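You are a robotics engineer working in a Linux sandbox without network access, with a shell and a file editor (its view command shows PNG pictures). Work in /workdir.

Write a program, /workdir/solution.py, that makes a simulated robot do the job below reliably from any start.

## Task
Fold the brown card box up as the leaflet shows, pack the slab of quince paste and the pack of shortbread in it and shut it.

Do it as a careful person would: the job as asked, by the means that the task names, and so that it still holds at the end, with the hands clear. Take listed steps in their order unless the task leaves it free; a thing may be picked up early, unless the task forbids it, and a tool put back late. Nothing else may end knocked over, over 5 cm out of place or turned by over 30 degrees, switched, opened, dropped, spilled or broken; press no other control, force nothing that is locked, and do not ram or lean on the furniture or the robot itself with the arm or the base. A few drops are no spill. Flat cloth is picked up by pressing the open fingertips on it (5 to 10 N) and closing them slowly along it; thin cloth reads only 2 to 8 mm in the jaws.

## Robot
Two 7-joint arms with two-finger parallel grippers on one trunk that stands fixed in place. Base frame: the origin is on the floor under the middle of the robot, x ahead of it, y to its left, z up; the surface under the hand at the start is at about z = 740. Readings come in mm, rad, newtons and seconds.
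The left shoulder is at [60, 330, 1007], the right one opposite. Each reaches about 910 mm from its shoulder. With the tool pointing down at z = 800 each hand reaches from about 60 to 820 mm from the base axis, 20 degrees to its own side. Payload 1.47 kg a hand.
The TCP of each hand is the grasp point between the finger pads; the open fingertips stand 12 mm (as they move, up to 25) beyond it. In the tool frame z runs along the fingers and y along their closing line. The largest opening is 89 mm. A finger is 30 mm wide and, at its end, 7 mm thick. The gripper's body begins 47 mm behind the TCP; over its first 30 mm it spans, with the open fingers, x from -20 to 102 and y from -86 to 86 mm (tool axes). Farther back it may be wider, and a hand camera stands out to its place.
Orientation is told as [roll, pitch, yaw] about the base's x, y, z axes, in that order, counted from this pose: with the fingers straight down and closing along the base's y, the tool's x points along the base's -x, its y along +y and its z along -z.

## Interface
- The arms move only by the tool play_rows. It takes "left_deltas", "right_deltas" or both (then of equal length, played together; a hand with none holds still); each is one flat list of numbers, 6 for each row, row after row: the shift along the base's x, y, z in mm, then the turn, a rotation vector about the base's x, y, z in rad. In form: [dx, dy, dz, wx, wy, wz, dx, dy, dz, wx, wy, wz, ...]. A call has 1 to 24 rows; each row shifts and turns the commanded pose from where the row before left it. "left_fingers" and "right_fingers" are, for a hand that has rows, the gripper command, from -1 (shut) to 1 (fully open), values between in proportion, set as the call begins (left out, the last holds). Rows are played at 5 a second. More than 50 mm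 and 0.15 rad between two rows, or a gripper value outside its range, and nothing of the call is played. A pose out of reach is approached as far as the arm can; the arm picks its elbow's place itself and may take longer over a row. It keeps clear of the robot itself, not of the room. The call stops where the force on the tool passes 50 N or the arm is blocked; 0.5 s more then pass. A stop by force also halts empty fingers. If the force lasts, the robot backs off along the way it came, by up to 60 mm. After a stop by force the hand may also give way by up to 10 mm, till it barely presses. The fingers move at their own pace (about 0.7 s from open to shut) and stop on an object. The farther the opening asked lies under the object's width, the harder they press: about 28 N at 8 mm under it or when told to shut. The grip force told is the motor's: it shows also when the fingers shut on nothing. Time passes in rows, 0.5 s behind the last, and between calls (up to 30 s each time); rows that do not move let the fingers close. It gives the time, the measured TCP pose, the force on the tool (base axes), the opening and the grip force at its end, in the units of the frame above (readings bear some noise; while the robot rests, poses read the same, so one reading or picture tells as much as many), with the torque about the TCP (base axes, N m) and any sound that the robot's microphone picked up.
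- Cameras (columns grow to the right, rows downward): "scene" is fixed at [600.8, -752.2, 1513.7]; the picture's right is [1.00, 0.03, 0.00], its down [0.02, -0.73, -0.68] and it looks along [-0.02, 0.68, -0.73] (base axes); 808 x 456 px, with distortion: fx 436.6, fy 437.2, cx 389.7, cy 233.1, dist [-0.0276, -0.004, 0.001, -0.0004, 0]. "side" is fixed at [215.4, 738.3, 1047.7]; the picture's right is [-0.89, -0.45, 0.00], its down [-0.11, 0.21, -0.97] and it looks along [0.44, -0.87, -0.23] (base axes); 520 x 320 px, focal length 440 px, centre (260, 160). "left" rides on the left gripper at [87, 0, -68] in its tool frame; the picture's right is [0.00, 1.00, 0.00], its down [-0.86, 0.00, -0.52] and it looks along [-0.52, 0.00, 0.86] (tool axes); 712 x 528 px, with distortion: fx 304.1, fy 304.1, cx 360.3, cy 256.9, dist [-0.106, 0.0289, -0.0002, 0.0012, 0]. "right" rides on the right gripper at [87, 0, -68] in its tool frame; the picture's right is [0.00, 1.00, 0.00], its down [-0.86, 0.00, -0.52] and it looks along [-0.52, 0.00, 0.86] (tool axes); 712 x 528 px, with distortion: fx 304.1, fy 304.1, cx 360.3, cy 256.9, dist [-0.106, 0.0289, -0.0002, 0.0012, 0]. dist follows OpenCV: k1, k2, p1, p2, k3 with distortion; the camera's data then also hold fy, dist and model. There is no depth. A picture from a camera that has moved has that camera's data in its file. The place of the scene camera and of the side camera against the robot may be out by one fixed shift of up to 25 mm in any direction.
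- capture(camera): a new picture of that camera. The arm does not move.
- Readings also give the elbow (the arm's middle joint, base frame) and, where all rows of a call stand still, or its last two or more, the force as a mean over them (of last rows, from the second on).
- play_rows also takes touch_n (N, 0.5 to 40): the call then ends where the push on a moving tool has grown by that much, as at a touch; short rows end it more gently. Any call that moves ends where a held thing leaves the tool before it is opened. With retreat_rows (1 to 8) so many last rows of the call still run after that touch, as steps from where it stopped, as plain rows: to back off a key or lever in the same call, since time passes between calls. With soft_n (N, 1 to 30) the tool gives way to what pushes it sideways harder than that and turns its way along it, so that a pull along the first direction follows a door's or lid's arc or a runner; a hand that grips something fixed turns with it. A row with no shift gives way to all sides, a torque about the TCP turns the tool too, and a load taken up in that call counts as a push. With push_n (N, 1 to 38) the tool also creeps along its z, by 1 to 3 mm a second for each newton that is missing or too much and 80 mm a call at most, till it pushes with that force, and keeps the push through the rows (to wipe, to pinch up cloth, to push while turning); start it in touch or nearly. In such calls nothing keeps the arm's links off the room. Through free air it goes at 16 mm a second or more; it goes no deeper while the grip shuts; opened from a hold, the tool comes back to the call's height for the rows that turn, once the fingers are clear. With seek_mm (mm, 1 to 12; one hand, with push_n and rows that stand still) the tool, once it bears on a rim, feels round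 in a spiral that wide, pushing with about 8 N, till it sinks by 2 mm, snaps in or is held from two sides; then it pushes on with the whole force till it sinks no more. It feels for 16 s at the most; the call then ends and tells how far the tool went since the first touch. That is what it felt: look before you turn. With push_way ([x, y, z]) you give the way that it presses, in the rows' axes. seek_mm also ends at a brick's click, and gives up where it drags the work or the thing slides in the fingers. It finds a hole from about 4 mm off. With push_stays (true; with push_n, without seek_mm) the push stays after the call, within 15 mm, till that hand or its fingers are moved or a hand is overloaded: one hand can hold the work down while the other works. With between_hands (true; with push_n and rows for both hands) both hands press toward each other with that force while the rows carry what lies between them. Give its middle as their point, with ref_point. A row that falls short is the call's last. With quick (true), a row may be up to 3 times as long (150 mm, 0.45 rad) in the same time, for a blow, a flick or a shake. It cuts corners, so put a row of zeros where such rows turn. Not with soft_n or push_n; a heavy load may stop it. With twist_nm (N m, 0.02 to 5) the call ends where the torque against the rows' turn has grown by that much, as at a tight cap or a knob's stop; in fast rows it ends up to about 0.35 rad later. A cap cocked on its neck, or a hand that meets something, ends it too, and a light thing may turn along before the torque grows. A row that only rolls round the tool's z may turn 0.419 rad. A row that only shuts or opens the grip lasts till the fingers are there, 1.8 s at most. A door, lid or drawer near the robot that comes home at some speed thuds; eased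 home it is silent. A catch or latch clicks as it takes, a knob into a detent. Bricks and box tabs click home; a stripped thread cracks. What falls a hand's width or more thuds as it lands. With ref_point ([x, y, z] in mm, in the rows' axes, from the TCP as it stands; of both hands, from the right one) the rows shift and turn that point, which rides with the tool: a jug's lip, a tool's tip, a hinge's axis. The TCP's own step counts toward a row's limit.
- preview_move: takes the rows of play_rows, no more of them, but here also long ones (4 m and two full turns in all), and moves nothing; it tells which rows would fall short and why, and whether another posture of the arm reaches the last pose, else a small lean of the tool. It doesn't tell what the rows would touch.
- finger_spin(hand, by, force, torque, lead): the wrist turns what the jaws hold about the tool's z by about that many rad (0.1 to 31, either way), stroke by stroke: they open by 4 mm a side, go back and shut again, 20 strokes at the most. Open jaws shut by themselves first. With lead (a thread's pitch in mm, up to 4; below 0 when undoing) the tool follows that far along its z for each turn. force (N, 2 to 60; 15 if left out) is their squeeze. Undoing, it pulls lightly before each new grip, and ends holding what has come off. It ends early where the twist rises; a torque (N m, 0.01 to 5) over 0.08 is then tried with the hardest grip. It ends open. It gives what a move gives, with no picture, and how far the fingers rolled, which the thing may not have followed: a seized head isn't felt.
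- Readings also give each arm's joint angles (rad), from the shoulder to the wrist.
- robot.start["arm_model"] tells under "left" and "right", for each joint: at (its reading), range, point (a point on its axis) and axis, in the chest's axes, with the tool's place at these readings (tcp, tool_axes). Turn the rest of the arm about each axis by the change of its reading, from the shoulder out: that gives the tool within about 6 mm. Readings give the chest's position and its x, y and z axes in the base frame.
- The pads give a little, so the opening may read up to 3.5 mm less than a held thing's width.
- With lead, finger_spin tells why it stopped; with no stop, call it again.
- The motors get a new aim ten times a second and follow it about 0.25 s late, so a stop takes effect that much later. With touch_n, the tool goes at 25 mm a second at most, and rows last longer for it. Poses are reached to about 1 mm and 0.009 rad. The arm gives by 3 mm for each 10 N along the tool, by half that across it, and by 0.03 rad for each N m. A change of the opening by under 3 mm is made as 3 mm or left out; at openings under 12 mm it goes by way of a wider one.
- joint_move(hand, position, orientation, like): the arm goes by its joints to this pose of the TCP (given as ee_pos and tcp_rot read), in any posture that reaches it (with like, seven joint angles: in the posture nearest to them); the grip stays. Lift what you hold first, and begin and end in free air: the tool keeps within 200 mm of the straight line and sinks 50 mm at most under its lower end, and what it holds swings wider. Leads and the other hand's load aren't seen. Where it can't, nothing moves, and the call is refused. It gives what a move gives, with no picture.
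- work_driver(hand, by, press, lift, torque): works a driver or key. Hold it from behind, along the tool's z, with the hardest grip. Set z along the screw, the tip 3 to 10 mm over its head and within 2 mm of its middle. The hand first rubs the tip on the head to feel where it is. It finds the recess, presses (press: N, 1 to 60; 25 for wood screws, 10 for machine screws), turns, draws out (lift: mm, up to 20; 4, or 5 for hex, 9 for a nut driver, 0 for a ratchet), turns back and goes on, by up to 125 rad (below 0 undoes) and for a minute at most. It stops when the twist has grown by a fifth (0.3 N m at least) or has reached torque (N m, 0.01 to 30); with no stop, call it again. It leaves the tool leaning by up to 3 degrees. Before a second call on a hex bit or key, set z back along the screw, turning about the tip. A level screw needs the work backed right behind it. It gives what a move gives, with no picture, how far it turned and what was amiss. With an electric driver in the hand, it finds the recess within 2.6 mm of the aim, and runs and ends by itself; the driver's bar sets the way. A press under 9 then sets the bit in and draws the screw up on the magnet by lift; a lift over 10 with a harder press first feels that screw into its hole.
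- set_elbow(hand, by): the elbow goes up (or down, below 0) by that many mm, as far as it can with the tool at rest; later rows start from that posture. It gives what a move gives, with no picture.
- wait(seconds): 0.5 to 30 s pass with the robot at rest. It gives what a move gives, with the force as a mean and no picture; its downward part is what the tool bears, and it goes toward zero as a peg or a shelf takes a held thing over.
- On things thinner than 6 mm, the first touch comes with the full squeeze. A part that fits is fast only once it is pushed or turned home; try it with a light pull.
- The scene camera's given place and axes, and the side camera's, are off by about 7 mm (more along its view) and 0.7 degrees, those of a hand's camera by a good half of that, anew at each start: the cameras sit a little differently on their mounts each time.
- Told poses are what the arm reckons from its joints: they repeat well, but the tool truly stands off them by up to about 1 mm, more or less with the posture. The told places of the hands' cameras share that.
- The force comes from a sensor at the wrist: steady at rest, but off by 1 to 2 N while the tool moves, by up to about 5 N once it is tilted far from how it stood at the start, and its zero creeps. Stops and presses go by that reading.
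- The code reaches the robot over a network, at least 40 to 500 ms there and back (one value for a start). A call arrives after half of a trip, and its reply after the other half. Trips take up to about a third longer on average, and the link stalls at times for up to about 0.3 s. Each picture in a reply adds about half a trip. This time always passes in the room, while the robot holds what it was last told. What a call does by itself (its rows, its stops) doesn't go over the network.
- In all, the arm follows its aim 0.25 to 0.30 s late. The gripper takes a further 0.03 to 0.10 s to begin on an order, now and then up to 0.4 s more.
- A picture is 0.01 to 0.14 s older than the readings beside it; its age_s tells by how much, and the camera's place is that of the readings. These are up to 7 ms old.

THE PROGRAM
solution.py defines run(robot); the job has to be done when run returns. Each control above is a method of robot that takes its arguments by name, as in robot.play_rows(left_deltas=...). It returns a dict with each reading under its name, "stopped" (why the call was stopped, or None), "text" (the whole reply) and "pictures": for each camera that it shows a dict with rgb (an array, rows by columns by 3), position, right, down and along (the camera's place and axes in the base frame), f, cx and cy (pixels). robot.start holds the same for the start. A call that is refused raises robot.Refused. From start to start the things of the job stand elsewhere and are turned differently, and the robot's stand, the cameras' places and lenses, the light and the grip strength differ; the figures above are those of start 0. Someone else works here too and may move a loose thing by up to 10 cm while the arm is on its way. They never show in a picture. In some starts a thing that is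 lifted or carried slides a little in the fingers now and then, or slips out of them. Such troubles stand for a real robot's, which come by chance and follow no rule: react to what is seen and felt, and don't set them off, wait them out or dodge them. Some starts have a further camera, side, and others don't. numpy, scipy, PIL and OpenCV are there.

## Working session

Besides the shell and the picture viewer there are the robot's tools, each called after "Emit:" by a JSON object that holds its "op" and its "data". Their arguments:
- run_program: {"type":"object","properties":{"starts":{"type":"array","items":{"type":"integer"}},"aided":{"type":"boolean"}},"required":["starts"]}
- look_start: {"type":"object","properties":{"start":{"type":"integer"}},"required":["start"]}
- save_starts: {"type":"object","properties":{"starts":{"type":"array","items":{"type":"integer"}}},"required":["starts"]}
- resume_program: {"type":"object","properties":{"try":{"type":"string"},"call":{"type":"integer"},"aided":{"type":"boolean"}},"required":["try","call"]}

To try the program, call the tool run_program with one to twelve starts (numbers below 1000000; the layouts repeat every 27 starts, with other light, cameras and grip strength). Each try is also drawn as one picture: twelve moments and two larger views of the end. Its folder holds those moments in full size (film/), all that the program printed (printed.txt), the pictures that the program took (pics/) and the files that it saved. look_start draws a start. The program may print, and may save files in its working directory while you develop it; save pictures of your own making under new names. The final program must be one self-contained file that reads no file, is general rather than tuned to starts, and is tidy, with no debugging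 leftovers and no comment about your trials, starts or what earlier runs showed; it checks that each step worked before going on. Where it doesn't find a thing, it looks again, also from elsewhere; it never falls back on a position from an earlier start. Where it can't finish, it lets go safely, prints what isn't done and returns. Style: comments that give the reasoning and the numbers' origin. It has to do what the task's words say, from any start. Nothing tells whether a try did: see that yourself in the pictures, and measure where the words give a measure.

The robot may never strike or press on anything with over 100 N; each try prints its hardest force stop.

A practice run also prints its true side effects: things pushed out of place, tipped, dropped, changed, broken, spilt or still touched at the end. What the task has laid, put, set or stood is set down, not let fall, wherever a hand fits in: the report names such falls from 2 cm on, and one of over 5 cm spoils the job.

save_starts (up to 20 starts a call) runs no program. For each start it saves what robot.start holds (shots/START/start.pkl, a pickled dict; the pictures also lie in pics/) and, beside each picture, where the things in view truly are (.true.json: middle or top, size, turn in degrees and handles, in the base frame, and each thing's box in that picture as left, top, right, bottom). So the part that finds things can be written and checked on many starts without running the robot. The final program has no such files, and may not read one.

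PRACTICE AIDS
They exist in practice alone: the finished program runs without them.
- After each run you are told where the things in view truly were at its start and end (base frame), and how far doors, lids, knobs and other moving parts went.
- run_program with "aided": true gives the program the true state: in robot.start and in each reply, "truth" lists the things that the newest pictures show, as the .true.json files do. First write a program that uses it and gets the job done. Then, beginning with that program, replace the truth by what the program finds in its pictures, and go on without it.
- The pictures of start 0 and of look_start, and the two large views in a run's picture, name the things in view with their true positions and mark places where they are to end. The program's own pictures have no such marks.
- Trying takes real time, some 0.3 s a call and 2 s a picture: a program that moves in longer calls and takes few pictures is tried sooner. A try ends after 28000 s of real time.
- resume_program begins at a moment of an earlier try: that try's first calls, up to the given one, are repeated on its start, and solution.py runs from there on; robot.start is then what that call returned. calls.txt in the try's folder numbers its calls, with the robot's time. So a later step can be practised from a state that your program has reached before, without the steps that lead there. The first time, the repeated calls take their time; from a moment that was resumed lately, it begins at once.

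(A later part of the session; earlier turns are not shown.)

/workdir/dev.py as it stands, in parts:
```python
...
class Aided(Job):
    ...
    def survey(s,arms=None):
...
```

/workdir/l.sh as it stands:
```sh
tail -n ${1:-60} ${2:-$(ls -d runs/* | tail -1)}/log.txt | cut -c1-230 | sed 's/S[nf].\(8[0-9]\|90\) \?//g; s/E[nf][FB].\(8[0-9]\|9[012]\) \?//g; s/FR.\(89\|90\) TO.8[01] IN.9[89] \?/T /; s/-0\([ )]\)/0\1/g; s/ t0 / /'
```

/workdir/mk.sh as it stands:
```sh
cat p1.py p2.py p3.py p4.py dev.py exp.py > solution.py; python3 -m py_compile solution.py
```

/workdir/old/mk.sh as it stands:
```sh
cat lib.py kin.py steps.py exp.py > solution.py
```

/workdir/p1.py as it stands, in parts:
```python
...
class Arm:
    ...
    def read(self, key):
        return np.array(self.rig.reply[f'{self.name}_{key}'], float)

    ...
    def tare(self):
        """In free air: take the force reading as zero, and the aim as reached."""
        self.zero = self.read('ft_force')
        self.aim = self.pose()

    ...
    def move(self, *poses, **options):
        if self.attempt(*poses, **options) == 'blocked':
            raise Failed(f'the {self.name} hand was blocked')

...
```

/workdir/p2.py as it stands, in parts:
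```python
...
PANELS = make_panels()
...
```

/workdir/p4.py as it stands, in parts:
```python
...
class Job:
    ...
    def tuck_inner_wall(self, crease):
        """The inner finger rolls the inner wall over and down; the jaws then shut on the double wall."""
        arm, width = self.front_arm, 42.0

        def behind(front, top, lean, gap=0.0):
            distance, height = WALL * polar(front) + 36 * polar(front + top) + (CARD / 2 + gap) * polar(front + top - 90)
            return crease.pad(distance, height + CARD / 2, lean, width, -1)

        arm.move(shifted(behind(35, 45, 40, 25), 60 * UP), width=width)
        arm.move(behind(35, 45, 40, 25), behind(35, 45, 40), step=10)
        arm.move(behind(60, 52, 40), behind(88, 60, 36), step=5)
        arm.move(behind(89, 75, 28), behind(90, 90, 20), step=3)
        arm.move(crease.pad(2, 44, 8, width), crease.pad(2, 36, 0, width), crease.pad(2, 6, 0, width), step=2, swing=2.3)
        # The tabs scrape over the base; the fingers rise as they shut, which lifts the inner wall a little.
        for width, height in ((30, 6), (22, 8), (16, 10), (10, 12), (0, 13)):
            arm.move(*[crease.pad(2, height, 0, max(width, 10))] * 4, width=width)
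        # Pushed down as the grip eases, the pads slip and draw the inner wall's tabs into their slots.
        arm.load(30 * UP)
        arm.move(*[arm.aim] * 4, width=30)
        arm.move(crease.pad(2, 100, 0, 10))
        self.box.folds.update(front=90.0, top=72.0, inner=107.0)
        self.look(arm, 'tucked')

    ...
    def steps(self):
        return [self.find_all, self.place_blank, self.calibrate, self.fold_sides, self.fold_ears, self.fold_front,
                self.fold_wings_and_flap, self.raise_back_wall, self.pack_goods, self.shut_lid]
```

Emit:
{"op": "resume_program", "data": {"try": "045_start2", "call": 188, "aided": true}}

```text
start 2: the program ran to its end; ended at 606 s after 58 calls; force stops 0; side effects: none; picture: runs/046_start2/film.png
truly, at the start (base frame, mm): brown card box middle [645.0, 9.0, 741.0], turned 34.0 degrees; slab of quince paste middle [696.0, -336.0, 748.0], turned -7.0 degrees; brown card box inside top [644.0, 10.0, 743.0], turned 34.0 degrees; pack of shortbread middle [682.0, 365.0, 748.0], turned 0.0 degrees
truly, at the end (base frame, mm): brown card box middle [458.0, -149.0, 742.0], turned 29.0 degrees; slab of quince paste middle [517.0, -442.0, 748.0], turned -7.0 degrees; pack of shortbread middle [682.0, 365.0, 748.0], turned 0.0 degrees; brown card box right lid wing middle [439.0, 99.0, 742.0], turned to -0.0 degrees (shut 90.0, open 0.0); brown card box lid middle [350.0, 46.0, 741.0], turned to -0.0 degrees (shut 90.0, open 0.0); brown card box right back ear middle [468.0, -48.0, 770.0], turned to 87.5 degrees (shut 90.0, open 0.0); brown card box lid flap middle [300.0, 137.0, 742.0], turned to 0.1 degrees (shut 90.0, open 0.0); brown card box back wall middle [403.0, -49.0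, 742.0], turned to 0.0 degrees (shut 90.0, open 0.0); brown card box left front ear middle [448.0, -250.0, 770.0], turned to 89.6 degrees (shut 90.0, open 0.0); brown card box wall top middle [498.0, -223.0, 797.0], turned to 80.2 degrees (shut 90.0, open 0.0); brown card box front wall middle [500.0, -225.0, 769.0], turned to 89.6 degrees (shut 90.0, open 0.0); brown card box inner wall middle [497.0, -219.0, 771.0], turned to 98.9 degrees (shut 90.0, open 0.0); brown card box left back ear middle [367.0, -103.0, 770.0], turned to 87.4 degrees (shut 90.0, open 0.0); brown card box right side middle [534.0, -107.0, 769.0], turned to 88.7 degrees (shut 90.0, open 0.0); brown card box left lid wing middle [258.0, -1.0, 742.0], turned to 0.2 degrees (shut 90.0, open 0.0); brown card box left side middle [382.0, -192.0, 769.0], turned to 88.7 degrees (shut 90.0, open 0.0)
truly, parts that move: brown card box inner wall turns from 90 (shut) to 0 (open) degrees: -0.4 at the start, -0.4 to 103.2 on the way, 98.9 at the end; brown card box wall top turns from 90 (shut) to 0 (open) degrees: 9.4 at the start, 9.4 to 97.9 on the way, 80.2 at the end; brown card box back wall turns from 90 (shut) to 0 (open) degrees: 0.3 at the start, 0 to 0.9 on the way, 0 at the end; brown card box left back ear turns from 90 (shut) to 0 (open) degrees: 87.5 at the start, 87.3 to 87.6 on the way, 87.4 at the end; brown card box right back ear turns from 90 (shut) to 0 (open) degrees: 87.6 at the start, 87.5 to 87.6 on the way, 87.5 at the end; brown card box front wall turns from 90 (shut) to 0 (open) degrees: -0 at the start, -0 to 93.3 on the way, 89.6 at the end; brown card box right front ear turns from 90 (shut) to 0 (open) degrees: 85.9 at the start, 85.8 to 108.6 on the way, 89.6 at the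 end; brown card box left front ear turns from 90 (shut) to 0 (open) degrees: 84.3 at the start, 84.3 to 116.6 on the way, 89.6 at the end
```

```bash
cd /workdir && sh l.sh 300 | head -20;  sh l.sh 300 | grep "==\|look\|FAIL\|DONE\|STOP\|slab\|survey"
```

```text
== t 0 484s
1 tuck_inner_wall:722 Hf(0 3 35) F(0 -179 110) f(0 0 0) w42  | 509 -120 0 FR=34 TO=45 Sf=79 
2 tuck_inner_wall:723 Hf(0 1 35) F(0 -155 54) f(0 0 0) w42  | 509 -120 0 FR=40 TO=45 Sf=79 
3 tuck_inner_wall:724 Hf(1 1 35) F(0 -76 64) f(0 -2 1) w42  | 509 -120 0 FR=86 TO=58 IN=4 Sf=79 EfF=95 
4 tuck_inner_wall:725 Hf(0 1 34) F(0 -69 53) f(-2 0 8) w43  | 509 -120 0 FR=91 TO=70 IN=14 EnF=101 EfF=107 
5 tuck_inner_wall:726 Hf(0 2 35) F(1 -68 14) f(0 0 4) w44  | 509 -120 0 FR=90 TO=98 IN=48 
6 tuck_inner_wall:726 Hf(0 1 35) F(0 -68 5) f(0 2 2) w42  | 509 -120 0 FR=90 TO=97 IN=45 
7 tuck_inner_wall:729 Hf(0 2 35) F(0 -73 4) f(2 3 0) w30  | 509 -120 0 FR=89 TO=97 IN=60 
8 tuck_inner_wall:729 Hf(0 2 36) F(-1 -78 6) f(-1 2 0) w21  | 509 -121 0 FR=89 TO=72 IN=94 
9 tuck_inner_wall:729 Hf(0 2 35) F(0 -81 10) f(0 2 -2) w16  | 509 -121 0 FR=89 TO=74 IN=98 
10 tuck_inner_wall:729 Hf(0 1 35) F(0 -84 11) f(0 2 -1) w10 LEFT | 509 -121 0 FR=90 TO=76 IN=103 
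11 tuck_inner_wall:729 Hf(0 1 35) F(0 -84 12) f(-1 0 -1) w10  | 509 -121 0 FR=90 TO=76 IN=103 
12 tuck_inner_wall:729 Hf(-1 1 35) F(0 -84 12) f(2 0 0) w9  | 509 -121 0 FR=90 TO=78 IN=103 
13 tuck_inner_wall:731 Hf(1 1 34) F(0 -84 12) f(-1 -2 31) w9 heard: click, click  | 509 -121 0 FR=90 TO=80 IN=100 
14 tuck_inner_wall:732 Hf(0 1 35) F(0 -84 12) f(0 0 0) w30  | 509 -121 0 T 
15 tuck_inner_wall:733 Hf(0 1 35) F(-6 -85 90) f(0 0 0) w30  
   look tucked | 509 -121 0 T 
17 press_tabs_home:739 Hf(0 1 35) F(-2 -82 66) f(0 0 0) w0  
18 press_tabs_home:741 Hf(-1 1 35) F(-2 -81 58) f(0 0 0) w0 TOUCH 
19 press_tabs_home:745 Hf(0 1 35) F(-1 -82 118) f(0 0 0) w0  
== t 0 484s
   look tucked | 509 -121 0 T 
   look tray | 509 -121 0 T 
== fold_wings_and_flap 22 532s
   look preprise | 508 -121 0 T 
   look preprise | 493 -131 7 T 
   look preprise | 480 -139 15 T 
   look preprise | 469 -145 22 T 
FAILED a panel slipped off the pad each time
```

```bash
cd /workdir && python - <<'E'
s=open('p4.py').read()
s=s.replace("""        arm.move(*[arm.aim] * 4, width=30)
""","""        arm.move(*[arm.aim] * 4, width=30)
        arm.tare()
""")
open('p4.py','w').write(s)
E
cat > exp.py <<'E'

MIRROR=1
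def EXP(s):
    def t():
        s.box.folds.update({name: 89.0 for name in PANELS if name[0] in ('side', 'ear')}, front=90,top=80.0, inner=99.0)
        s.lid_arm.aim[3]=90
        s.survey()
    return [t]+s.steps()[6:]
E
sh mk.sh && echo ok
```

```text
ok
```

Emit:
{"op": "resume_program", "data": {"try": "046_start2", "call": 210, "aided": true}}

```text
start 2: the program ran to its end; ended at 884 s after 155 calls; force stops 0; side effects: none; picture: runs/047_start2/film.png
truly, at the start (base frame, mm): brown card box middle [645.0, 9.0, 741.0], turned 34.0 degrees; slab of quince paste middle [696.0, -336.0, 748.0], turned -7.0 degrees; brown card box inside top [644.0, 10.0, 743.0], turned 34.0 degrees; pack of shortbread middle [682.0, 365.0, 748.0], turned 0.0 degrees
truly, at the end (base frame, mm): brown card box middle [509.0, -120.0, 741.0], turned 0.0 degrees; brown card box inside top [509.0, -118.0, 743.0], turned 0.0 degrees; pack of shortbread middle [509.0, -82.0, 751.0], turned 0.0 degrees; brown card box wall top middle [508.0, -203.0, 797.0], turned to 80.6 degrees (shut 90.0, open 0.0); brown card box front wall middle [508.0, -207.0, 769.0], turned to 89.6 degrees (shut 90.0, open 0.0); brown card box left front ear middle [451.0, -203.0, 769.0], turned to 89.6 degrees (shut 90.0, open 0.0); brown card box inner wall middle [508.0, -200.0, 770.0], turned to 98.5 degrees (shut 90.0, open 0.0); brown card box lid flap middle [508.0, -195.0, 770.0], turned to 86.5 degrees (shut 90.0, open 0.0); brown card box right front ear middle [566.0, -204.0, 769.0], turned to 89.6 degrees (shut 90.0, open 0.0); brown card box lid middle [509.0, -113.0, 795.0], turned to 93.3 degrees (shut 90.0, open 0.0); brown card box left side middle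 [422.0, -119.0, 769.0], turned to 89.4 degrees (shut 90.0, open 0.0); brown card box left lid wing middle [427.0, -115.0, 773.0], turned to 91.0 degrees (shut 90.0, open 0.0); brown card box right lid wing middle [590.0, -116.0, 773.0], turned to 92.0 degrees (shut 90.0, open 0.0); brown card box right side middle [596.0, -120.0, 769.0], turned to 89.4 degrees (shut 90.0, open 0.0); brown card box back wall middle [509.0, -32.0, 769.0], turned to 87.8 degrees (shut 90.0, open 0.0); brown card box left back ear middle [452.0, -36.0, 769.0], turned to 89.8 degrees (shut 90.0, open 0.0)
truly, parts that move: brown card box back wall turns from 90 (shut) to 0 (open) degrees: 0.4 at the start, -0.2 to 90.4 on the way, 87.8 at the end; brown card box left back ear turns from 90 (shut) to 0 (open) degrees: 87.6 at the start, 87.3 to 90.9 on the way, 89.8 at the end; brown card box right back ear turns from 90 (shut) to 0 (open) degrees: 87.6 at the start, 87.4 to 90.9 on the way, 89.8 at the end; brown card box inner wall turns from 90 (shut) to 0 (open) degrees: 1.5 at the start, 1.4 to 103.2 on the way, 98.5 at the end; brown card box wall top turns from 90 (shut) to 0 (open) degrees: 45.1 at the start, 45.1 to 97.9 on the way, 80.6 at the end; brown card box left side turns from 90 (shut) to 0 (open) degrees: 81.3 at the start, 81.3 to 90.5 on the way, 89.4 at the end; brown card box right side turns from 90 (shut) to 0 (open) degrees: 79.2 at the start, 79.2 to 90.5 on the way, 89.4 at the end; brown card box front wall turns from 90 (shut) to 0 (open) degrees: 34.3 at the start, 34.3 to 91 on the way, 89.6 at the end
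```

```bash
cd /workdir && sh l.sh 300 | grep "==\|look\|FAIL\|DONE\|STOP\|slab\|survey"
```

```text
== t 0 532s
   survey 400.4345358356973 508 -121 0 1 [ 517. -442.   -7.] [682. 365.   0.]
== fold_wings_and_flap 2 532s
   look prehold | 508 -121 0 T 
   look preprise | 509 -121 0 T 
   look prised | 511 -121 1 T Wf=18 
   look folded | 511 -121 1 T Wf=92 
   look preprise | 511 -121 1 T Wf=92 
   look prised | 509 -121 0 T Wn=17 Wf=92 
   look folded | 509 -121 0 T Wn=91 Wf=92 
   look preprise | 509 -121 0 T Wn=91 Wf=92 
   look prised | 509 -121 0 T FL=21 Wn=91 Wf=92 
   look folded | 509 -121 0 T FL=62 Wn=91 Wf=92 
== raise_back_wall 73 710s
   look prehold | 509 -121 0 T FL=62 Wn=91 Wf=92 
   look prepinch | 509 -121 0 T FL=62 Wn=91 Wf=92 
   look backwall | 509 -123 0 T FL=58 Wn=91 Wf=92 
== pack_goods 92 750s
   slab slab of quince paste True [ 517. -442.   -7.]
   slab slab of quince paste True [ 517. -442.   -7.]
   look inhand | 509 -120 0 T BA=23 FL=58 Wn?91 Wf?92 
   look placed | 509 -120 0 T BA=23 FL=58 Wn?91 Wf?92 
   slab pack of shortbread True [682. 365.   0.]
   slab pack of shortbread True [682. 365.   0.]
   look inhand | 509 -120 0 T BA=23 FL?58 Wn?91 Wf=92 
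   look placed | 509 -120 0 T BA=23 FL?58 Wn?91 Wf=92 
== shut_lid 129 817s
   look prehold | 509 -120 0 T BA=23 FL=58 Wn=91 Wf?92 
   look preshut | 509 -120 0 T BA=22 FL=58 Wn?91 Wf?92 
   look shut | 509 -120 0 T BA=88 LI=93 FL=86 Wn=91 Wf=92 
   look shut | 509 -120 0 T BA=88 LI=93 FL=86 Wn=91 Wf=92 
DONE | 509 -120 0 T BA=88 LI=93 FL=86 Wn=91 Wf=92 [([509.0, -151.0, 751.0], 0.0), ([509.0, -82.0, 751.0], 0.0)]
```

Emit:
{"op": "run_program", "data": {"starts": [14,24,12,26,23,7], "aided": true}}

```text
start 14: the program ran to its end; ended at 828 s after 341 calls; force stops 0; side effects: none; picture: runs/048_start14/film.png
truly, at the start (base frame, mm): brown card box middle [652.0, 77.0, 741.0], turned 159.0 degrees; slab of quince paste middle [681.0, -362.0, 748.0], turned 16.0 degrees; brown card box inside top [651.0, 75.0, 743.0], turned 159.0 degrees; pack of shortbread middle [558.0, 351.0, 748.0], turned 162.0 degrees; brown card box right front ear middle [585.0, 222.0, 741.0], turned to -0.0 degrees (shut 90.0, open 0.0); brown card box right side middle [545.0, 117.0, 741.0], turned to -0.0 degrees (shut 90.0, open 0.0); brown card box front wall middle [692.0, 184.0, 741.0], turned to -0.0 degrees (shut 90.0, open 0.0); brown card box wall top middle [703.0, 213.0, 741.0], turned to -0.0 degrees (shut 90.0, open 0.0); brown card box inner wall middle [714.0, 241.0, 741.0], turned to -0.0 degrees (shut 90.0, open 0.0); brown card box right back ear middle [505.0, 12.0, 741.0], turned to 0.0 degrees (shut 90.0, open 0.0); brown card box right lid wing middle [475.0, -99.0, 741.0], turned to 0.0 degrees (shut 90.0, open 0.0); brown card box left front ear middle [798.0, 142.0, 741.0], turned to -0.0 degrees (shut 90.0, open 0.0);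 brown card box back wall middle [611.0, -30.0, 741.0], turned to -0.0 degrees (shut 90.0, open 0.0); brown card box left side middle [758.0, 36.0, 741.0], turned to -0.0 degrees (shut 90.0, open 0.0); brown card box lid middle [573.0, -132.0, 741.0], turned to 0.0 degrees (shut 90.0, open 0.0); brown card box lid flap middle [536.0, -230.0, 741.0], turned to 0.0 degrees (shut 90.0, open 0.0)
truly, at the end (base frame, mm): brown card box middle [558.0, 118.0, 741.0], turned -179.0 degrees; slab of quince paste middle [556.0, 150.0, 751.0], turned 1.0 degrees; brown card box inside top [558.0, 116.0, 743.0], turned -179.0 degrees; pack of shortbread middle [559.0, 80.0, 751.0], turned -179.0 degrees; brown card box wall top middle [557.0, 201.0, 797.0], turned to 80.1 degrees (shut 90.0, open 0.0); brown card box front wall middle [557.0, 205.0, 769.0], turned to 89.6 degrees (shut 90.0, open 0.0); brown card box right front ear middle [499.0, 201.0, 769.0], turned to 89.6 degrees (shut 90.0, open 0.0); brown card box inner wall middle [557.0, 198.0, 771.0], turned to 99.1 degrees (shut 90.0, open 0.0); brown card box lid flap middle [557.0, 193.0, 771.0], turned to 87.4 degrees (shut 90.0, open 0.0); brown card box left front ear middle [614.0, 202.0, 769.0], turned to 89.6 degrees (shut 90.0, open 0.0); brown card box lid middle [558.0, 112.0, 795.0], turned to 92.5 degrees (shut 90.0, open 0.0); brown card box right lid wing middle [477.0, 113.0, 774.0], turned to 91.2 degrees (shut 90.0, open 0.0); brown card box right side middle [471.0, 117.0, 769.0], turned to 89.4 degrees (shut 90.0, open 0.0); brown card box left lid wing middle [640.0, 116.0, 774.0], turned to 91.1 degrees (shut 90.0, open 0.0); brown card box left side middle [645.0, 119.0, 769.0], turned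 to 89.4 degrees (shut 90.0, open 0.0); brown card box back wall middle [559.0, 31.0, 769.0], turned to 88.4 degrees (shut 90.0, open 0.0)
truly, parts that move: brown card box right front ear turns from 90 (shut) to 0 (open) degrees: -0 at the start, -6.7 to 144 on the way, 89.6 at the end; brown card box right side turns from 90 (shut) to 0 (open) degrees: -0 at the start, -0 to 137.9 on the way, 89.4 at the end; brown card box front wall turns from 90 (shut) to 0 (open) degrees: -0 at the start, -0 to 93 on the way, 89.6 at the end; brown card box wall top turns from 90 (shut) to 0 (open) degrees: -0 at the start, -0.1 to 80.4 on the way, 80.1 at the end; brown card box inner wall turns from 90 (shut) to 0 (open) degrees: -0 at the start, -0.2 to 108.6 on the way, 99.1 at the end; brown card box right back ear turns from 90 (shut) to 0 (open) degrees: 0 at the start, -6.7 to 149.6 on the way, 89.5 at the end; brown card box right lid wing turns from 90 (shut) to 0 (open) degrees: 0 at the start, 0 to 152.7 on the way, 91.2 at the end; brown card box left front ear turns from 90 (shut) to 0 (open) degrees: -0 at the start, -4.8 to 142.8 on the way, 89.6 at the end

start 24: the program ran to its end; ended at 895 s after 349 calls; force stops 0; side effects: none; picture: runs/048_start24/film.png
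truly, at the start (base frame, mm): brown card box middle [486.0, -178.0, 741.0], turned 11.0 degrees; slab of quince paste middle [710.0, -439.0, 748.0], turned -77.0 degrees; brown card box inside top [486.0, -176.0, 743.0], turned 11.0 degrees; pack of shortbread middle [546.0, 297.0, 748.0], turned -105.0 degrees; brown card box lid middle [443.0, 41.0, 741.0], turned to -0.0 degrees (shut 90.0, open 0.0); brown card box lid flap middle [423.0, 143.0, 741.0], turned to 0.0 degrees (shut 90.0, open 0.0); brown card box right lid wing middle [544.0, 64.0, 741.0], turned to 0.0 degrees (shut 90.0, open 0.0); brown card box left lid wing middle [341.0, 24.0, 741.0], turned to 0.0 degrees (shut 90.0, open 0.0); brown card box back wall middle [464.0, -66.0, 741.0], turned to -0.0 degrees (shut 90.0, open 0.0); brown card box right back ear middle [576.0, -46.0, 741.0], turned to 0.0 degrees (shut 90.0, open 0.0); brown card box left front ear middle [396.0, -311.0, 741.0], turned to -0.0 degrees (shut 90.0, open 0.0); brown card box wall top middle [514.0, -320.0, 741.0], turned to -0.0 degrees (shut 90.0, open 0.0); brown card box inner wall middle [520.0, -350.0, 741.0], turned to -0.0 degrees (shut 90.0, open 0.0); brown card box front wall middle [508.0, -290.0, 741.0], turned to -0.0 degrees (shut 90.0, open 0.0); brown card box left back ear middle [352.0, -90.0, 741.0], turned to 0.0 degrees (shut 90.0, open 0.0); brown card box left side middle [374.0, -200.0, 741.0], turned to -0.0 degrees (shut 90.0, open 0.0)
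truly, at the end (base frame, mm): brown card box middle [514.0, -120.0, 741.0], turned 0.0 degrees; slab of quince paste middle [513.0, -146.0, 751.0], turned 0.0 degrees; brown card box inside top [514.0, -119.0, 743.0], turned 0.0 degrees; pack of shortbread middle [514.0, -82.0, 751.0], turned 180.0 degrees; brown card box wall top middle [513.0, -204.0, 797.0], turned to 79.9 degrees (shut 90.0, open 0.0); brown card box front wall middle [513.0, -207.0, 769.0], turned to 89.6 degrees (shut 90.0, open 0.0); brown card box left front ear middle [456.0, -204.0, 769.0], turned to 89.6 degrees (shut 90.0, open 0.0); brown card box inner wall middle [513.0, -200.0, 771.0], turned to 99.2 degrees (shut 90.0, open 0.0); brown card box lid flap middle [513.0, -196.0, 771.0], turned to 86.6 degrees (shut 90.0, open 0.0); brown card box right front ear middle [570.0, -204.0, 769.0], turned to 89.6 degrees (shut 90.0, open 0.0); brown card box lid middle [514.0, -113.0, 795.0], turned to 93.2 degrees (shut 90.0, open 0.0); brown card box left side middle [427.0, -120.0, 769.0], turned to 89.4 degrees (shut 90.0, open 0.0); brown card box left lid wing middle [432.0, -116.0, 773.0], turned to 91.4 degrees (shut 90.0, open 0.0); brown card box right lid wing middle [595.0, -117.0, 773.0], turned to 91.1 degrees (shut 90.0, open 0.0); brown card box right side middle [600.0, -121.0, 769.0], turned to 89.4 degrees (shut 90.0, open 0.0); brown card box back wall middle [514.0, -33.0, 769.0], turned to 87.8 degrees (shut 90.0, open 0.0)
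truly, parts that move: brown card box lid turns from 90 (shut) to 0 (open) degrees: -0 at the start, -0.7 to 93.2 on the way, 93.2 at the end; brown card box lid flap turns from 90 (shut) to 0 (open) degrees: 0 at the start, 0 to 105.8 on the way, 86.6 at the end; brown card box right lid wing turns from 90 (shut) to 0 (open) degrees: 0 at the start, 0 to 152.7 on the way, 91.1 at the end; brown card box left lid wing turns from 90 (shut) to 0 (open) degrees: 0 at the start, 0 to 153.2 on the way, 91.4 at the end; brown card box back wall turns from 90 (shut) to 0 (open) degrees: -0 at the start, -1.9 to 90.4 on the way, 87.8 at the end; brown card box right back ear turns from 90 (shut) to 0 (open) degrees: 0 at the start, -4.1 to 149.1 on the way, 89.8 at the end; brown card box left front ear turns from 90 (shut) to 0 (open) degrees: -0 at the start, -6.3 to 143.6 on the way, 89.6 at the end; brown card box wall top turns from 90 (shut) to 0 (open) degrees: -0 at the start, -0 to 82.6 on the way, 79.9 at the end

start 12: the program ran to its end; ended at 457 s after 186 calls; force stops 0; side effects: treat box is still touched; treat box left back ear is still touched; picture: runs/048_start12/film.png
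truly, at the start (base frame, mm): brown card box middle [643.0, 41.0, 741.0], turned 1.0 degrees; slab of quince paste middle [827.0, -310.0, 748.0], turned 92.0 degrees; brown card box inside top [643.0, 43.0, 743.0], turned 1.0 degrees; pack of shortbread middle [592.0, 476.0, 748.0], turned -51.0 degrees; brown card box left lid wing middle [534.0, 265.0, 741.0], turned to 0.0 degrees (shut 90.0, open 0.0); brown card box left back ear middle [526.0, 151.0, 741.0], turned to 0.0 degrees (shut 90.0, open 0.0); brown card box lid middle [637.0, 264.0, 741.0], turned to 0.0 degrees (shut 90.0, open 0.0); brown card box lid flap middle [635.0, 369.0, 741.0], turned to 0.0 degrees (shut 90.0, open 0.0); brown card box back wall middle [640.0, 155.0, 741.0], turned to -0.0 degrees (shut 90.0, open 0.0); brown card box left side middle [528.0, 38.0, 741.0], turned to -0.0 degrees (shut 90.0, open 0.0); brown card box right lid wing middle [741.0, 270.0, 741.0], turned to 0.0 degrees (shut 90.0, open 0.0); brown card box right back ear middle [754.0, 156.0, 741.0], turned to 0.0 degrees (shut 90.0, open 0.0); brown card box left front ear middle [531.0, -74.0, 741.0], turned to -0.0 degrees (shut 90.0, open 0.0); brown card box right side middle [757.0, 44.0, 741.0], turned to -0.0 degrees (shut 90.0, open 0.0)
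truly, at the end (base frame, mm): brown card box middle [562.0, -117.0, 741.0], turned 0.0 degrees; slab of quince paste middle [827.0, -310.0, 748.0], turned 92.0 degrees; brown card box inside top [562.0, -116.0, 743.0], turned 0.0 degrees; pack of shortbread middle [642.0, 506.0, 748.0], turned -49.0 degrees; brown card box back wall middle [562.0, -3.0, 742.0], turned to 0.5 degrees (shut 90.0, open 0.0); brown card box left back ear middle [502.0, -33.0, 772.0], turned to 87.5 degrees (shut 90.0, open 0.0); brown card box right back ear middle [624.0, -33.0, 773.0], turned to 88.6 degrees (shut 90.0, open 0.0); brown card box inner wall middle [562.0, -212.0, 800.0], turned to 65.9 degrees (shut 90.0, open 0.0); brown card box wall top middle [562.0, -238.0, 788.0], turned to 44.4 degrees (shut 90.0, open 0.0); brown card box left front ear middle [502.0, -203.0, 772.0], turned to 85.5 degrees (shut 90.0, open 0.0); brown card box front wall middle [562.0, -221.0, 763.0], turned to 50.8 degrees (shut 90.0, open 0.0); brown card box left side middle [473.0, -117.0, 769.0], turned to 83.9 degrees (shut 90.0, open 0.0); brown card box right side middle [653.0, -117.0, 769.0], turned to 81.4 degrees (shut 90.0, open 0.0); brown card box right front ear middle [624.0, -203.0, 773.0], turned to 85.7 degrees (shut 90.0, open 0.0); brown card box lid middle [562.0, 106.0, 742.0], turned to -0.6 degrees (shut 90.0, open 0.0); brown card box right lid wing middle [666.0, 109.0, 742.0], turned to 0.1 degrees (shut 90.0, open 0.0)
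truly, parts that move: brown card box left lid wing turns from 90 (shut) to 0 (open) degrees: 0 at the start, 0 to 0.2 on the way, 0.2 at the end; brown card box left back ear turns from 90 (shut) to 0 (open) degrees: 0 at the start, -7.9 to 149.3 on the way, 87.5 at the end; brown card box lid turns from 90 (shut) to 0 (open) degrees: 0 at the start, -0.6 to 1.1 on the way, -0.6 at the end; brown card box lid flap turns from 90 (shut) to 0 (open) degrees: 0 at the start, 0 to 0.2 on the way, 0.2 at the end; brown card box back wall turns from 90 (shut) to 0 (open) degrees: -0 at the start, -1.4 to 2.1 on the way, 0.5 at the end; brown card box left side turns from 90 (shut) to 0 (open) degrees: -0 at the start, -0 to 138.5 on the way, 83.9 at the end; brown card box right lid wing turns from 90 (shut) to 0 (open) degrees: 0 at the start, 0 to 0.1 on the way, 0.1 at the end; brown card box right back ear turns from 90 (shut) to 0 (open) degrees: 0 at the start, -3.5 to 150.1 on the way, 88.6 at the end

start 26: the program ran to its end; ended at 157 s after 75 calls; force stops 1, the hardest at 50 N; side effects: treat box is still touched; picture: runs/048_start26/film.png
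truly, at the start (base frame, mm): brown card box middle [636.0, -243.0, 741.0], turned 16.0 degrees; slab of quince paste middle [772.0, -604.0, 748.0], turned 26.0 degrees; brown card box inside top [635.0, -242.0, 743.0], turned 16.0 degrees; pack of shortbread middle [644.0, 198.0, 748.0], turned -50.0 degrees; brown card box left lid wing middle [475.0, -53.0, 741.0], turned to 0.0 degrees (shut 90.0, open 0.0); brown card box lid middle [576.0, -28.0, 741.0], turned to -0.0 degrees (shut 90.0, open 0.0); brown card box lid flap middle [548.0, 72.0, 741.0], turned to 0.0 degrees (shut 90.0, open 0.0); brown card box left back ear middle [496.0, -165.0, 741.0], turned to 0.0 degrees (shut 90.0, open 0.0); brown card box back wall middle [605.0, -133.0, 741.0], turned to -0.0 degrees (shut 90.0, open 0.0); brown card box right lid wing middle [675.0, 3.0, 741.0], turned to 0.0 degrees (shut 90.0, open 0.0); brown card box right back ear middle [715.0, -104.0, 741.0], turned to 0.0 degrees (shut 90.0, open 0.0); brown card box left side middle [526.0, -274.0, 741.0], turned to -0.0 degrees (shut 90.0, open 0.0)
truly, at the end (base frame, mm): brown card box middle [619.0, -123.0, 741.0], turned 0.0 degrees; slab of quince paste middle [772.0, -604.0, 748.0], turned 26.0 degrees; brown card box inside top [619.0, -121.0, 743.0], turned 0.0 degrees; pack of shortbread middle [643.0, 336.0, 748.0], turned -50.0 degrees; brown card box back wall middle [620.0, -8.0, 742.0], turned to 0.2 degrees (shut 90.0, open 0.0); brown card box left side middle [505.0, -122.0, 742.0], turned to 0.2 degrees (shut 90.0, open 0.0); brown card box left front ear middle [505.0, -235.0, 742.0], turned to 0.1 degrees (shut 90.0, open 0.0); brown card box left back ear middle [506.0, -9.0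, 742.0], turned to 0.2 degrees (shut 90.0, open 0.0); brown card box right back ear middle [733.0, -11.0, 749.0], turned to 0.2 degrees (shut 90.0, open 0.0); brown card box right side middle [733.0, -123.0, 749.0], turned to 15.4 degrees (shut 90.0, open 0.0); brown card box front wall middle [619.0, -237.0, 742.0], turned to 0.1 degrees (shut 90.0, open 0.0); brown card box lid middle [621.0, 101.0, 742.0], turned to -0.2 degrees (shut 90.0, open 0.0); brown card box wall top middle [619.0, -268.0, 742.0], turned to -0.4 degrees (shut 90.0, open 0.0); brown card box inner wall middle [619.0, -298.0, 742.0], turned to 0.4 degrees (shut 90.0, open 0.0); brown card box left lid wing middle [517.0, 105.0, 742.0], turned to 0.0 degrees (shut 90.0, open 0.0); brown card box right lid wing middle [724.0, 104.0, 742.0], turned to 0.0 degrees (shut 90.0, open 0.0)
truly, parts that move: brown card box left lid wing turns from 90 (shut) to 0 (open) degrees: 0 at the start, 0 to 0 on the way, 0 at the end; brown card box lid turns from 90 (shut) to 0 (open) degrees: -0 at the start, -0.3 to 1.7 on the way, -0.2 at the end; brown card box lid flap turns from 90 (shut) to 0 (open) degrees: 0 at the start, 0 to 1.8 on the way, 0 at the end; brown card box left back ear turns from 90 (shut) to 0 (open) degrees: 0 at the start, 0 to 0.2 on the way, 0.2 at the end; brown card box back wall turns from 90 (shut) to 0 (open) degrees: -0 at the start, -0 to 0.4 on the way, 0.2 at the end; brown card box right lid wing turns from 90 (shut) to 0 (open) degrees: 0 at the start, 0 to 0 on the way, 0 at the end; brown card box right back ear turns from 90 (shut) to 0 (open) degrees: 0 at the start, 0 to 0.2 on the way, 0.2 at the end; brown card box left side turns from 90 (shut) to 0 (open)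 degrees: -0 at the start, -0 to 0.2 on the way, 0.2 at the end

start 23: the program ran to its end; ended at 441 s after 174 calls; force stops 0; side effects: treat box is still touched; picture: runs/048_start23/film.png
truly, at the start (base frame, mm): brown card box middle [508.0, 46.0, 741.0], turned -165.0 degrees; slab of quince paste middle [621.0, -382.0, 748.0], turned 33.0 degrees; brown card box inside top [508.0, 45.0, 743.0], turned -165.0 degrees; pack of shortbread middle [504.0, 468.0, 748.0], turned -66.0 degrees; brown card box inner wall middle [462.0, 216.0, 741.0], turned to -0.0 degrees (shut 90.0, open 0.0); brown card box wall top middle [470.0, 186.0, 741.0], turned to -0.0 degrees (shut 90.0, open 0.0); brown card box front wall middle [478.0, 156.0, 741.0], turned to -0.0 degrees (shut 90.0, open 0.0); brown card box right lid wing middle [468.0, -200.0, 741.0], turned to 0.0 degrees (shut 90.0, open 0.0); brown card box right back ear middle [428.0, -92.0, 741.0], turned to 0.0 degrees (shut 90.0, open 0.0); brown card box right front ear middle [368.0, 125.0, 741.0], turned to -0.0 degrees (shut 90.0, open 0.0); brown card box left front ear middle [588.0, 185.0, 741.0], turned to -0.0 degrees (shut 90.0, open 0.0); brown card box lid middle [567.0, -169.0, 741.0], turned to 0.0 degrees (shut 90.0, open 0.0); brown card box back wall middle [538.0, -64.0, 741.0], turned to -0.0 degrees (shut 90.0, open 0.0); brown card box right side middle [398.0, 16.0, 741.0], turned to 0.0 degrees (shut 90.0, open 0.0); brown card box lid flap middle [594.0, -270.0, 741.0], turned to 0.0 degrees (shut 90.0, open 0.0); brown card box left side middle [618.0, 76.0, 741.0], turned to -0.0 degrees (shut 90.0, open 0.0)
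truly, at the end (base frame, mm): brown card box middle [458.0, 119.0, 741.0], turned -179.0 degrees; slab of quince paste middle [621.0, -382.0, 748.0], turned 33.0 degrees; brown card box inside top [458.0, 117.0, 743.0], turned -179.0 degrees; pack of shortbread middle [504.0, 468.0, 748.0], turned -66.0 degrees; brown card box back wall middle [460.0, 4.0, 742.0], turned to 0.6 degrees (shut 90.0, open 0.0); brown card box right back ear middle [398.0, 33.0, 772.0], turned to 87.5 degrees (shut 90.0, open 0.0); brown card box left back ear middle [521.0, 36.0, 773.0], turned to 88.3 degrees (shut 90.0, open 0.0); brown card box right front ear middle [394.0, 206.0, 773.0], turned to 79.1 degrees (shut 90.0, open 0.0); brown card box inner wall middle [455.0, 272.0, 774.0], turned to 0.5 degrees (shut 90.0, open 0.0); brown card box left front ear middle [518.0, 206.0, 774.0], turned to 85.2 degrees (shut 90.0, open 0.0); brown card box front wall middle [455.0, 233.0, 742.0], turned to 0.2 degrees (shut 90.0, open 0.0); brown card box wall top middle [455.0, 262.0, 745.0], turned to 69.2 degrees (shut 90.0, open 0.0); brown card box right side middle [368.0, 117.0, 769.0], turned to 82.5 degrees (shut 90.0, open 0.0); brown card box left side middle [549.0, 121.0, 769.0], turned to 80.4 degrees (shut 90.0, open 0.0); brown card box lid middle [462.0, -104.0, 742.0], turned to -0.7 degrees (shut 90.0, open 0.0); brown card box right lid wing middle [359.0, -110.0, 742.0], turned to 0.2 degrees (shut 90.0, open 0.0)
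truly, parts that move: brown card box inner wall turns from 90 (shut) to 0 (open) degrees: -0 at the start, -0.8 to 15 on the way, 0.5 at the end; brown card box wall top turns from 90 (shut) to 0 (open) degrees: -0 at the start, -0 to 124.9 on the way, 69.2 at the end; brown card box front wall turns from 90 (shut) to 0 (open) degrees: -0 at the start, -0.1 to 3.4 on the way, 0.2 at the end; brown card box right lid wing turns from 90 (shut) to 0 (open) degrees: 0 at the start, 0 to 0.2 on the way, 0.2 at the end; brown card box right back ear turns from 90 (shut) to 0 (open) degrees: 0 at the start, -6.9 to 150 on the way, 87.5 at the end; brown card box right front ear turns from 90 (shut) to 0 (open) degrees: -0 at the start, -6.9 to 143.6 on the way, 79.1 at the end; brown card box left front ear turns from 90 (shut) to 0 (open) degrees: -0 at the start, -5.2 to 143.4 on the way, 85.2 at the end; brown card box lid turns from 90 (shut) to 0 (open) degrees: 0 at the start, -0.7 to 1.3 on the way, -0.7 at the end

start 7: the program ran to its end; ended at 449 s after 185 calls; force stops 1, the hardest at 50 N; side effects: treat box is still touched; treat box inner is still touched; picture: runs/048_start7/film.png
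truly, at the start (base frame, mm): brown card box middle [602.0, -91.0, 741.0], turned -15.0 degrees; slab of quince paste middle [611.0, -453.0, 748.0], turned -56.0 degrees; brown card box inside top [603.0, -89.0, 743.0], turned -15.0 degrees; pack of shortbread middle [721.0, 307.0, 748.0], turned -8.0 degrees; brown card box left back ear middle [521.0, 47.0, 741.0], turned to 0.0 degrees (shut 90.0, open 0.0); brown card box left lid wing middle [561.0, 155.0, 741.0], turned to 0.0 degrees (shut 90.0, open 0.0); brown card box left side middle [492.0, -61.0, 741.0], turned to -0.0 degrees (shut 90.0, open 0.0); brown card box back wall middle [632.0, 20.0, 741.0], turned to -0.0 degrees (shut 90.0, open 0.0); brown card box lid middle [660.0, 125.0, 741.0], turned to 0.0 degrees (shut 90.0, open 0.0); brown card box left front ear middle [463.0, -170.0, 741.0], turned to -0.0 degrees (shut 90.0, open 0.0); brown card box lid flap middle [687.0, 226.0, 741.0], turned to 0.0 degrees (shut 90.0, open 0.0); brown card box right back ear middle [742.0, -12.0, 741.0], turned to 0.0 degrees (shut 90.0, open 0.0); brown card box right lid wing middle [761.0, 101.0, 741.0], turned to 0.0 degrees (shut 90.0, open 0.0); brown card box front wall middle [573.0, -201.0, 741.0], turned to -0.0 degrees (shut 90.0, open 0.0); brown card box right side middle [713.0, -120.0, 741.0], turned to -0.0 degrees (shut 90.0, open 0.0); brown card box wall top middle [565.0, -231.0, 741.0], turned to -0.0 degrees (shut 90.0, open 0.0)
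truly, at the end (base frame, mm): brown card box middle [559.0, -119.0, 741.0], turned 0.0 degrees; slab of quince paste middle [611.0, -453.0, 748.0], turned -56.0 degrees; brown card box inside top [559.0, -118.0, 743.0], turned 0.0 degrees; pack of shortbread middle [720.0, 353.0, 748.0], turned -8.0 degrees; brown card box inner wall middle [559.0, -196.0, 772.0], turned to 103.6 degrees (shut 90.0, open 0.0); brown card box front wall middle [559.0, -206.0, 769.0], turned to 89.3 degrees (shut 90.0, open 0.0); brown card box wall top middle [559.0, -203.0, 798.0], turned to 67.4 degrees (shut 90.0, open 0.0); brown card box right front ear middle [617.0, -203.0, 770.0], turned to 89.6 degrees (shut 90.0, open 0.0); brown card box back wall middle [559.0, -5.0, 742.0], turned to 0.1 degrees (shut 90.0, open 0.0); brown card box left back ear middle [501.0, -35.0, 770.0], turned to 87.8 degrees (shut 90.0, open 0.0); brown card box left front ear middle [501.0, -203.0, 770.0], turned to 89.6 degrees (shut 90.0, open 0.0); brown card box right back ear middle [618.0, -35.0, 770.0], turned to 87.8 degrees (shut 90.0, open 0.0); brown card box left side middle [472.0, -119.0, 769.0], turned to 87.9 degrees (shut 90.0, open 0.0); brown card box right side middle [647.0, -119.0, 769.0], turned to 87.9 degrees (shut 90.0, open 0.0); brown card box lid middle [559.0, 104.0, 742.0], turned to -0.1 degrees (shut 90.0, open 0.0); brown card box left lid wing middle [456.0, 107.0, 742.0], turned to 0.2 degrees (shut 90.0, open 0.0)
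truly, parts that move: brown card box left back ear turns from 90 (shut) to 0 (open) degrees: 0 at the start, -6.8 to 149.7 on the way, 87.8 at the end; brown card box left lid wing turns from 90 (shut) to 0 (open) degrees: 0 at the start, 0 to 0.2 on the way, 0.2 at the end; brown card box left side turns from 90 (shut) to 0 (open) degrees: -0 at the start, -0 to 138 on the way, 87.9 at the end; brown card box back wall turns from 90 (shut) to 0 (open) degrees: -0 at the start, -1.1 to 2.2 on the way, 0.1 at the end; brown card box lid turns from 90 (shut) to 0 (open) degrees: 0 at the start, -0.6 to 0.9 on the way, -0.1 at the end; brown card box left front ear turns from 90 (shut) to 0 (open) degrees: -0 at the start, -6.8 to 143.2 on the way, 89.6 at the end; brown card box lid flap turns from 90 (shut) to 0 (open) degrees: 0 at the start, 0 to 0.2 on the way, 0.2 at the end; brown card box right back ear turns from 90 (shut) to 0 (open) degrees: 0 at the start, -3.9 to 149.9 on the way, 87.8 at the end
```

```bash
cd /workdir; for d in runs/048_*; do echo "--- $d"; sh l.sh 900 $d | grep "FAIL\|DONE\|STOP\|survey\|walltop\|tucked\|reach\|Error"; done
```

```text
--- runs/048_start12
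   survey 454.0 643 41 1 1.0 [ 827. -310.   92.] [592. 476. -51.]
   survey 454.0 643 41 1 1.0 [ 827. -310.   92.] [642. 506. -49.]
   survey 454.0 562 -117 0 1.0 [ 827. -310.   92.] [642. 506. -49.]
   look walltop | 563 -117 0 FR=34 TO=44 IN=3 
   look tucked | 562 -117 0 FR=51 TO=44 IN=66 
FAILED the tabs of the inner wall did not click into their slots
--- runs/048_start14
   survey 454.0 652 77 -21 -1.0 [ 681. -362.   16.] [558. 351. 162.]
   survey 454.0 652 77 -21 -1.0 [ 681. -362.   16.] [555. 428. 160.]
   survey 454.0 560 117 0 -1.0 [ 590. -340.   19.] [555. 428. 160.]
   look walltop | 559 118 0 FR=34 TO=45 Sf=79 
   look tucked | 559 119 0 FR=90 TO=74 IN=105 
DONE | 558 118 1 T BA=88 LI=92 FL=87 Wn=91 Wf=91 [([556.0, 150.0, 751.0], 1.0), ([559.0, 80.0, 751.0], -179.0)]
--- runs/048_start23
   survey 354.0 508 46 15 -1.0 [ 621. -382.   33.] [504. 468. -66.]
   survey 354.0 460 118 0 -1.0 [ 621. -382.   33.] [504. 468. -66.]
   look walltop | 461 118 0 TO=54 
   look tucked | 461 118 0 TO=70 
FAILED the tabs of the inner wall did not click into their slots
--- runs/048_start24
   survey 406.0 486 -178 11 1.0 [ 710. -439.  -77.] [ 546.  297. -105.]
   survey 406.0 486 -178 11 1.0 [ 710. -439.  -77.] [ 592.  244. -106.]
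   survey 406.0 486 -178 11 1.0 [ 710. -439.  -77.] [ 646.  314. -106.]
   survey 406.0 515 -121 0 1.0 [ 710. -439.  -77.] [ 646.  314. -106.]
   look walltop | 515 -121 0 FR=34 TO=45 
   look tucked | 515 -122 0 FR=90 TO=75 IN=104 
DONE | 514 -120 0 T BA=88 LI=93 FL=87 Wn=91 Wf=91 [([513.0, -146.0, 751.0], 0.0), ([514.0, -82.0, 751.0], 180.0)]
--- runs/048_start26
   survey 510.0 636 -243 16 1.0 [ 772. -604.   26.] [644. 198. -50.]
   survey 510.0 636 -243 16 1.0 [ 772. -604.   26.] [643. 336. -50.]
23 place_blank:549 H(2 470 -12) f(-18 -1 15) w49 F(38 -98 9) f(1 0 0) w43 STOP stopped in row 2 (left hand): the force on the tool passed its limit at 50 N (the readings are from after the stop); the | 613 -142 5 
   survey 510.0 613 -142 5 1.0 [ 772. -604.   26.] [643. 336. -50.]
   survey 510.0 620 -122 0 1.0 [ 772. -604.   26.] [643. 336. -50.]
65 fold_up:628 Hf(-4 1 37) F(113 -44 34) f(0 1 0) w35 right hand out of reach, approached as far as the arm can: row 2 (row 2: the arm is stretched; short by 8.0 mm and 0.017 rad)  
66 fold_up:629 Hf(-4 1 36) F(112 -45 32) f(0 0 1) w35 right hand out of reach, approached as far as the arm can: row 1 (row 1: the arm is stretched; short by 8.0 mm and 0.017 rad)  
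67 fold_up:631 Hf(-4 1 36) F(111 -47 32) f(0 0 0) w35 right hand out of reach, approached as far as the arm can: row 1 (row 1: the arm is stretched; short by 7.0 mm and 0.017 rad)  
75 brace:587 H(-3 45 9) f(0 1 4) w40 STOP stopped in row 4 (left hand): the arm was blocked; the commanded pose is now the measured one | 619 -123 0 Sf=15
FAILED the left hand was blocked
--- runs/048_start7
   survey 454.0 602 -91 -15 1.0 [ 611. -453.  -56.] [721. 307.  -8.]
   survey 454.0 602 -91 -15 1.0 [ 611. -453.  -56.] [720. 353.  -8.]
   survey 454.0 560 -117 0 1.0 [ 611. -453.  -56.] [720. 353.  -8.]
   look walltop | 559 -117 0 FR=34 TO=44 
185 tuck_inner_wall:729 Hf(-1 0 2) F(2 -82 10) f(1 2 1) w17 STOP stopped in row 4 (left hand): the force on the tool passed its limit at 50 N (the readings are from after the stop); the | 559 -119 0 FR=89 TO=67 IN=104 En
FAILED the right hand was blocked
```

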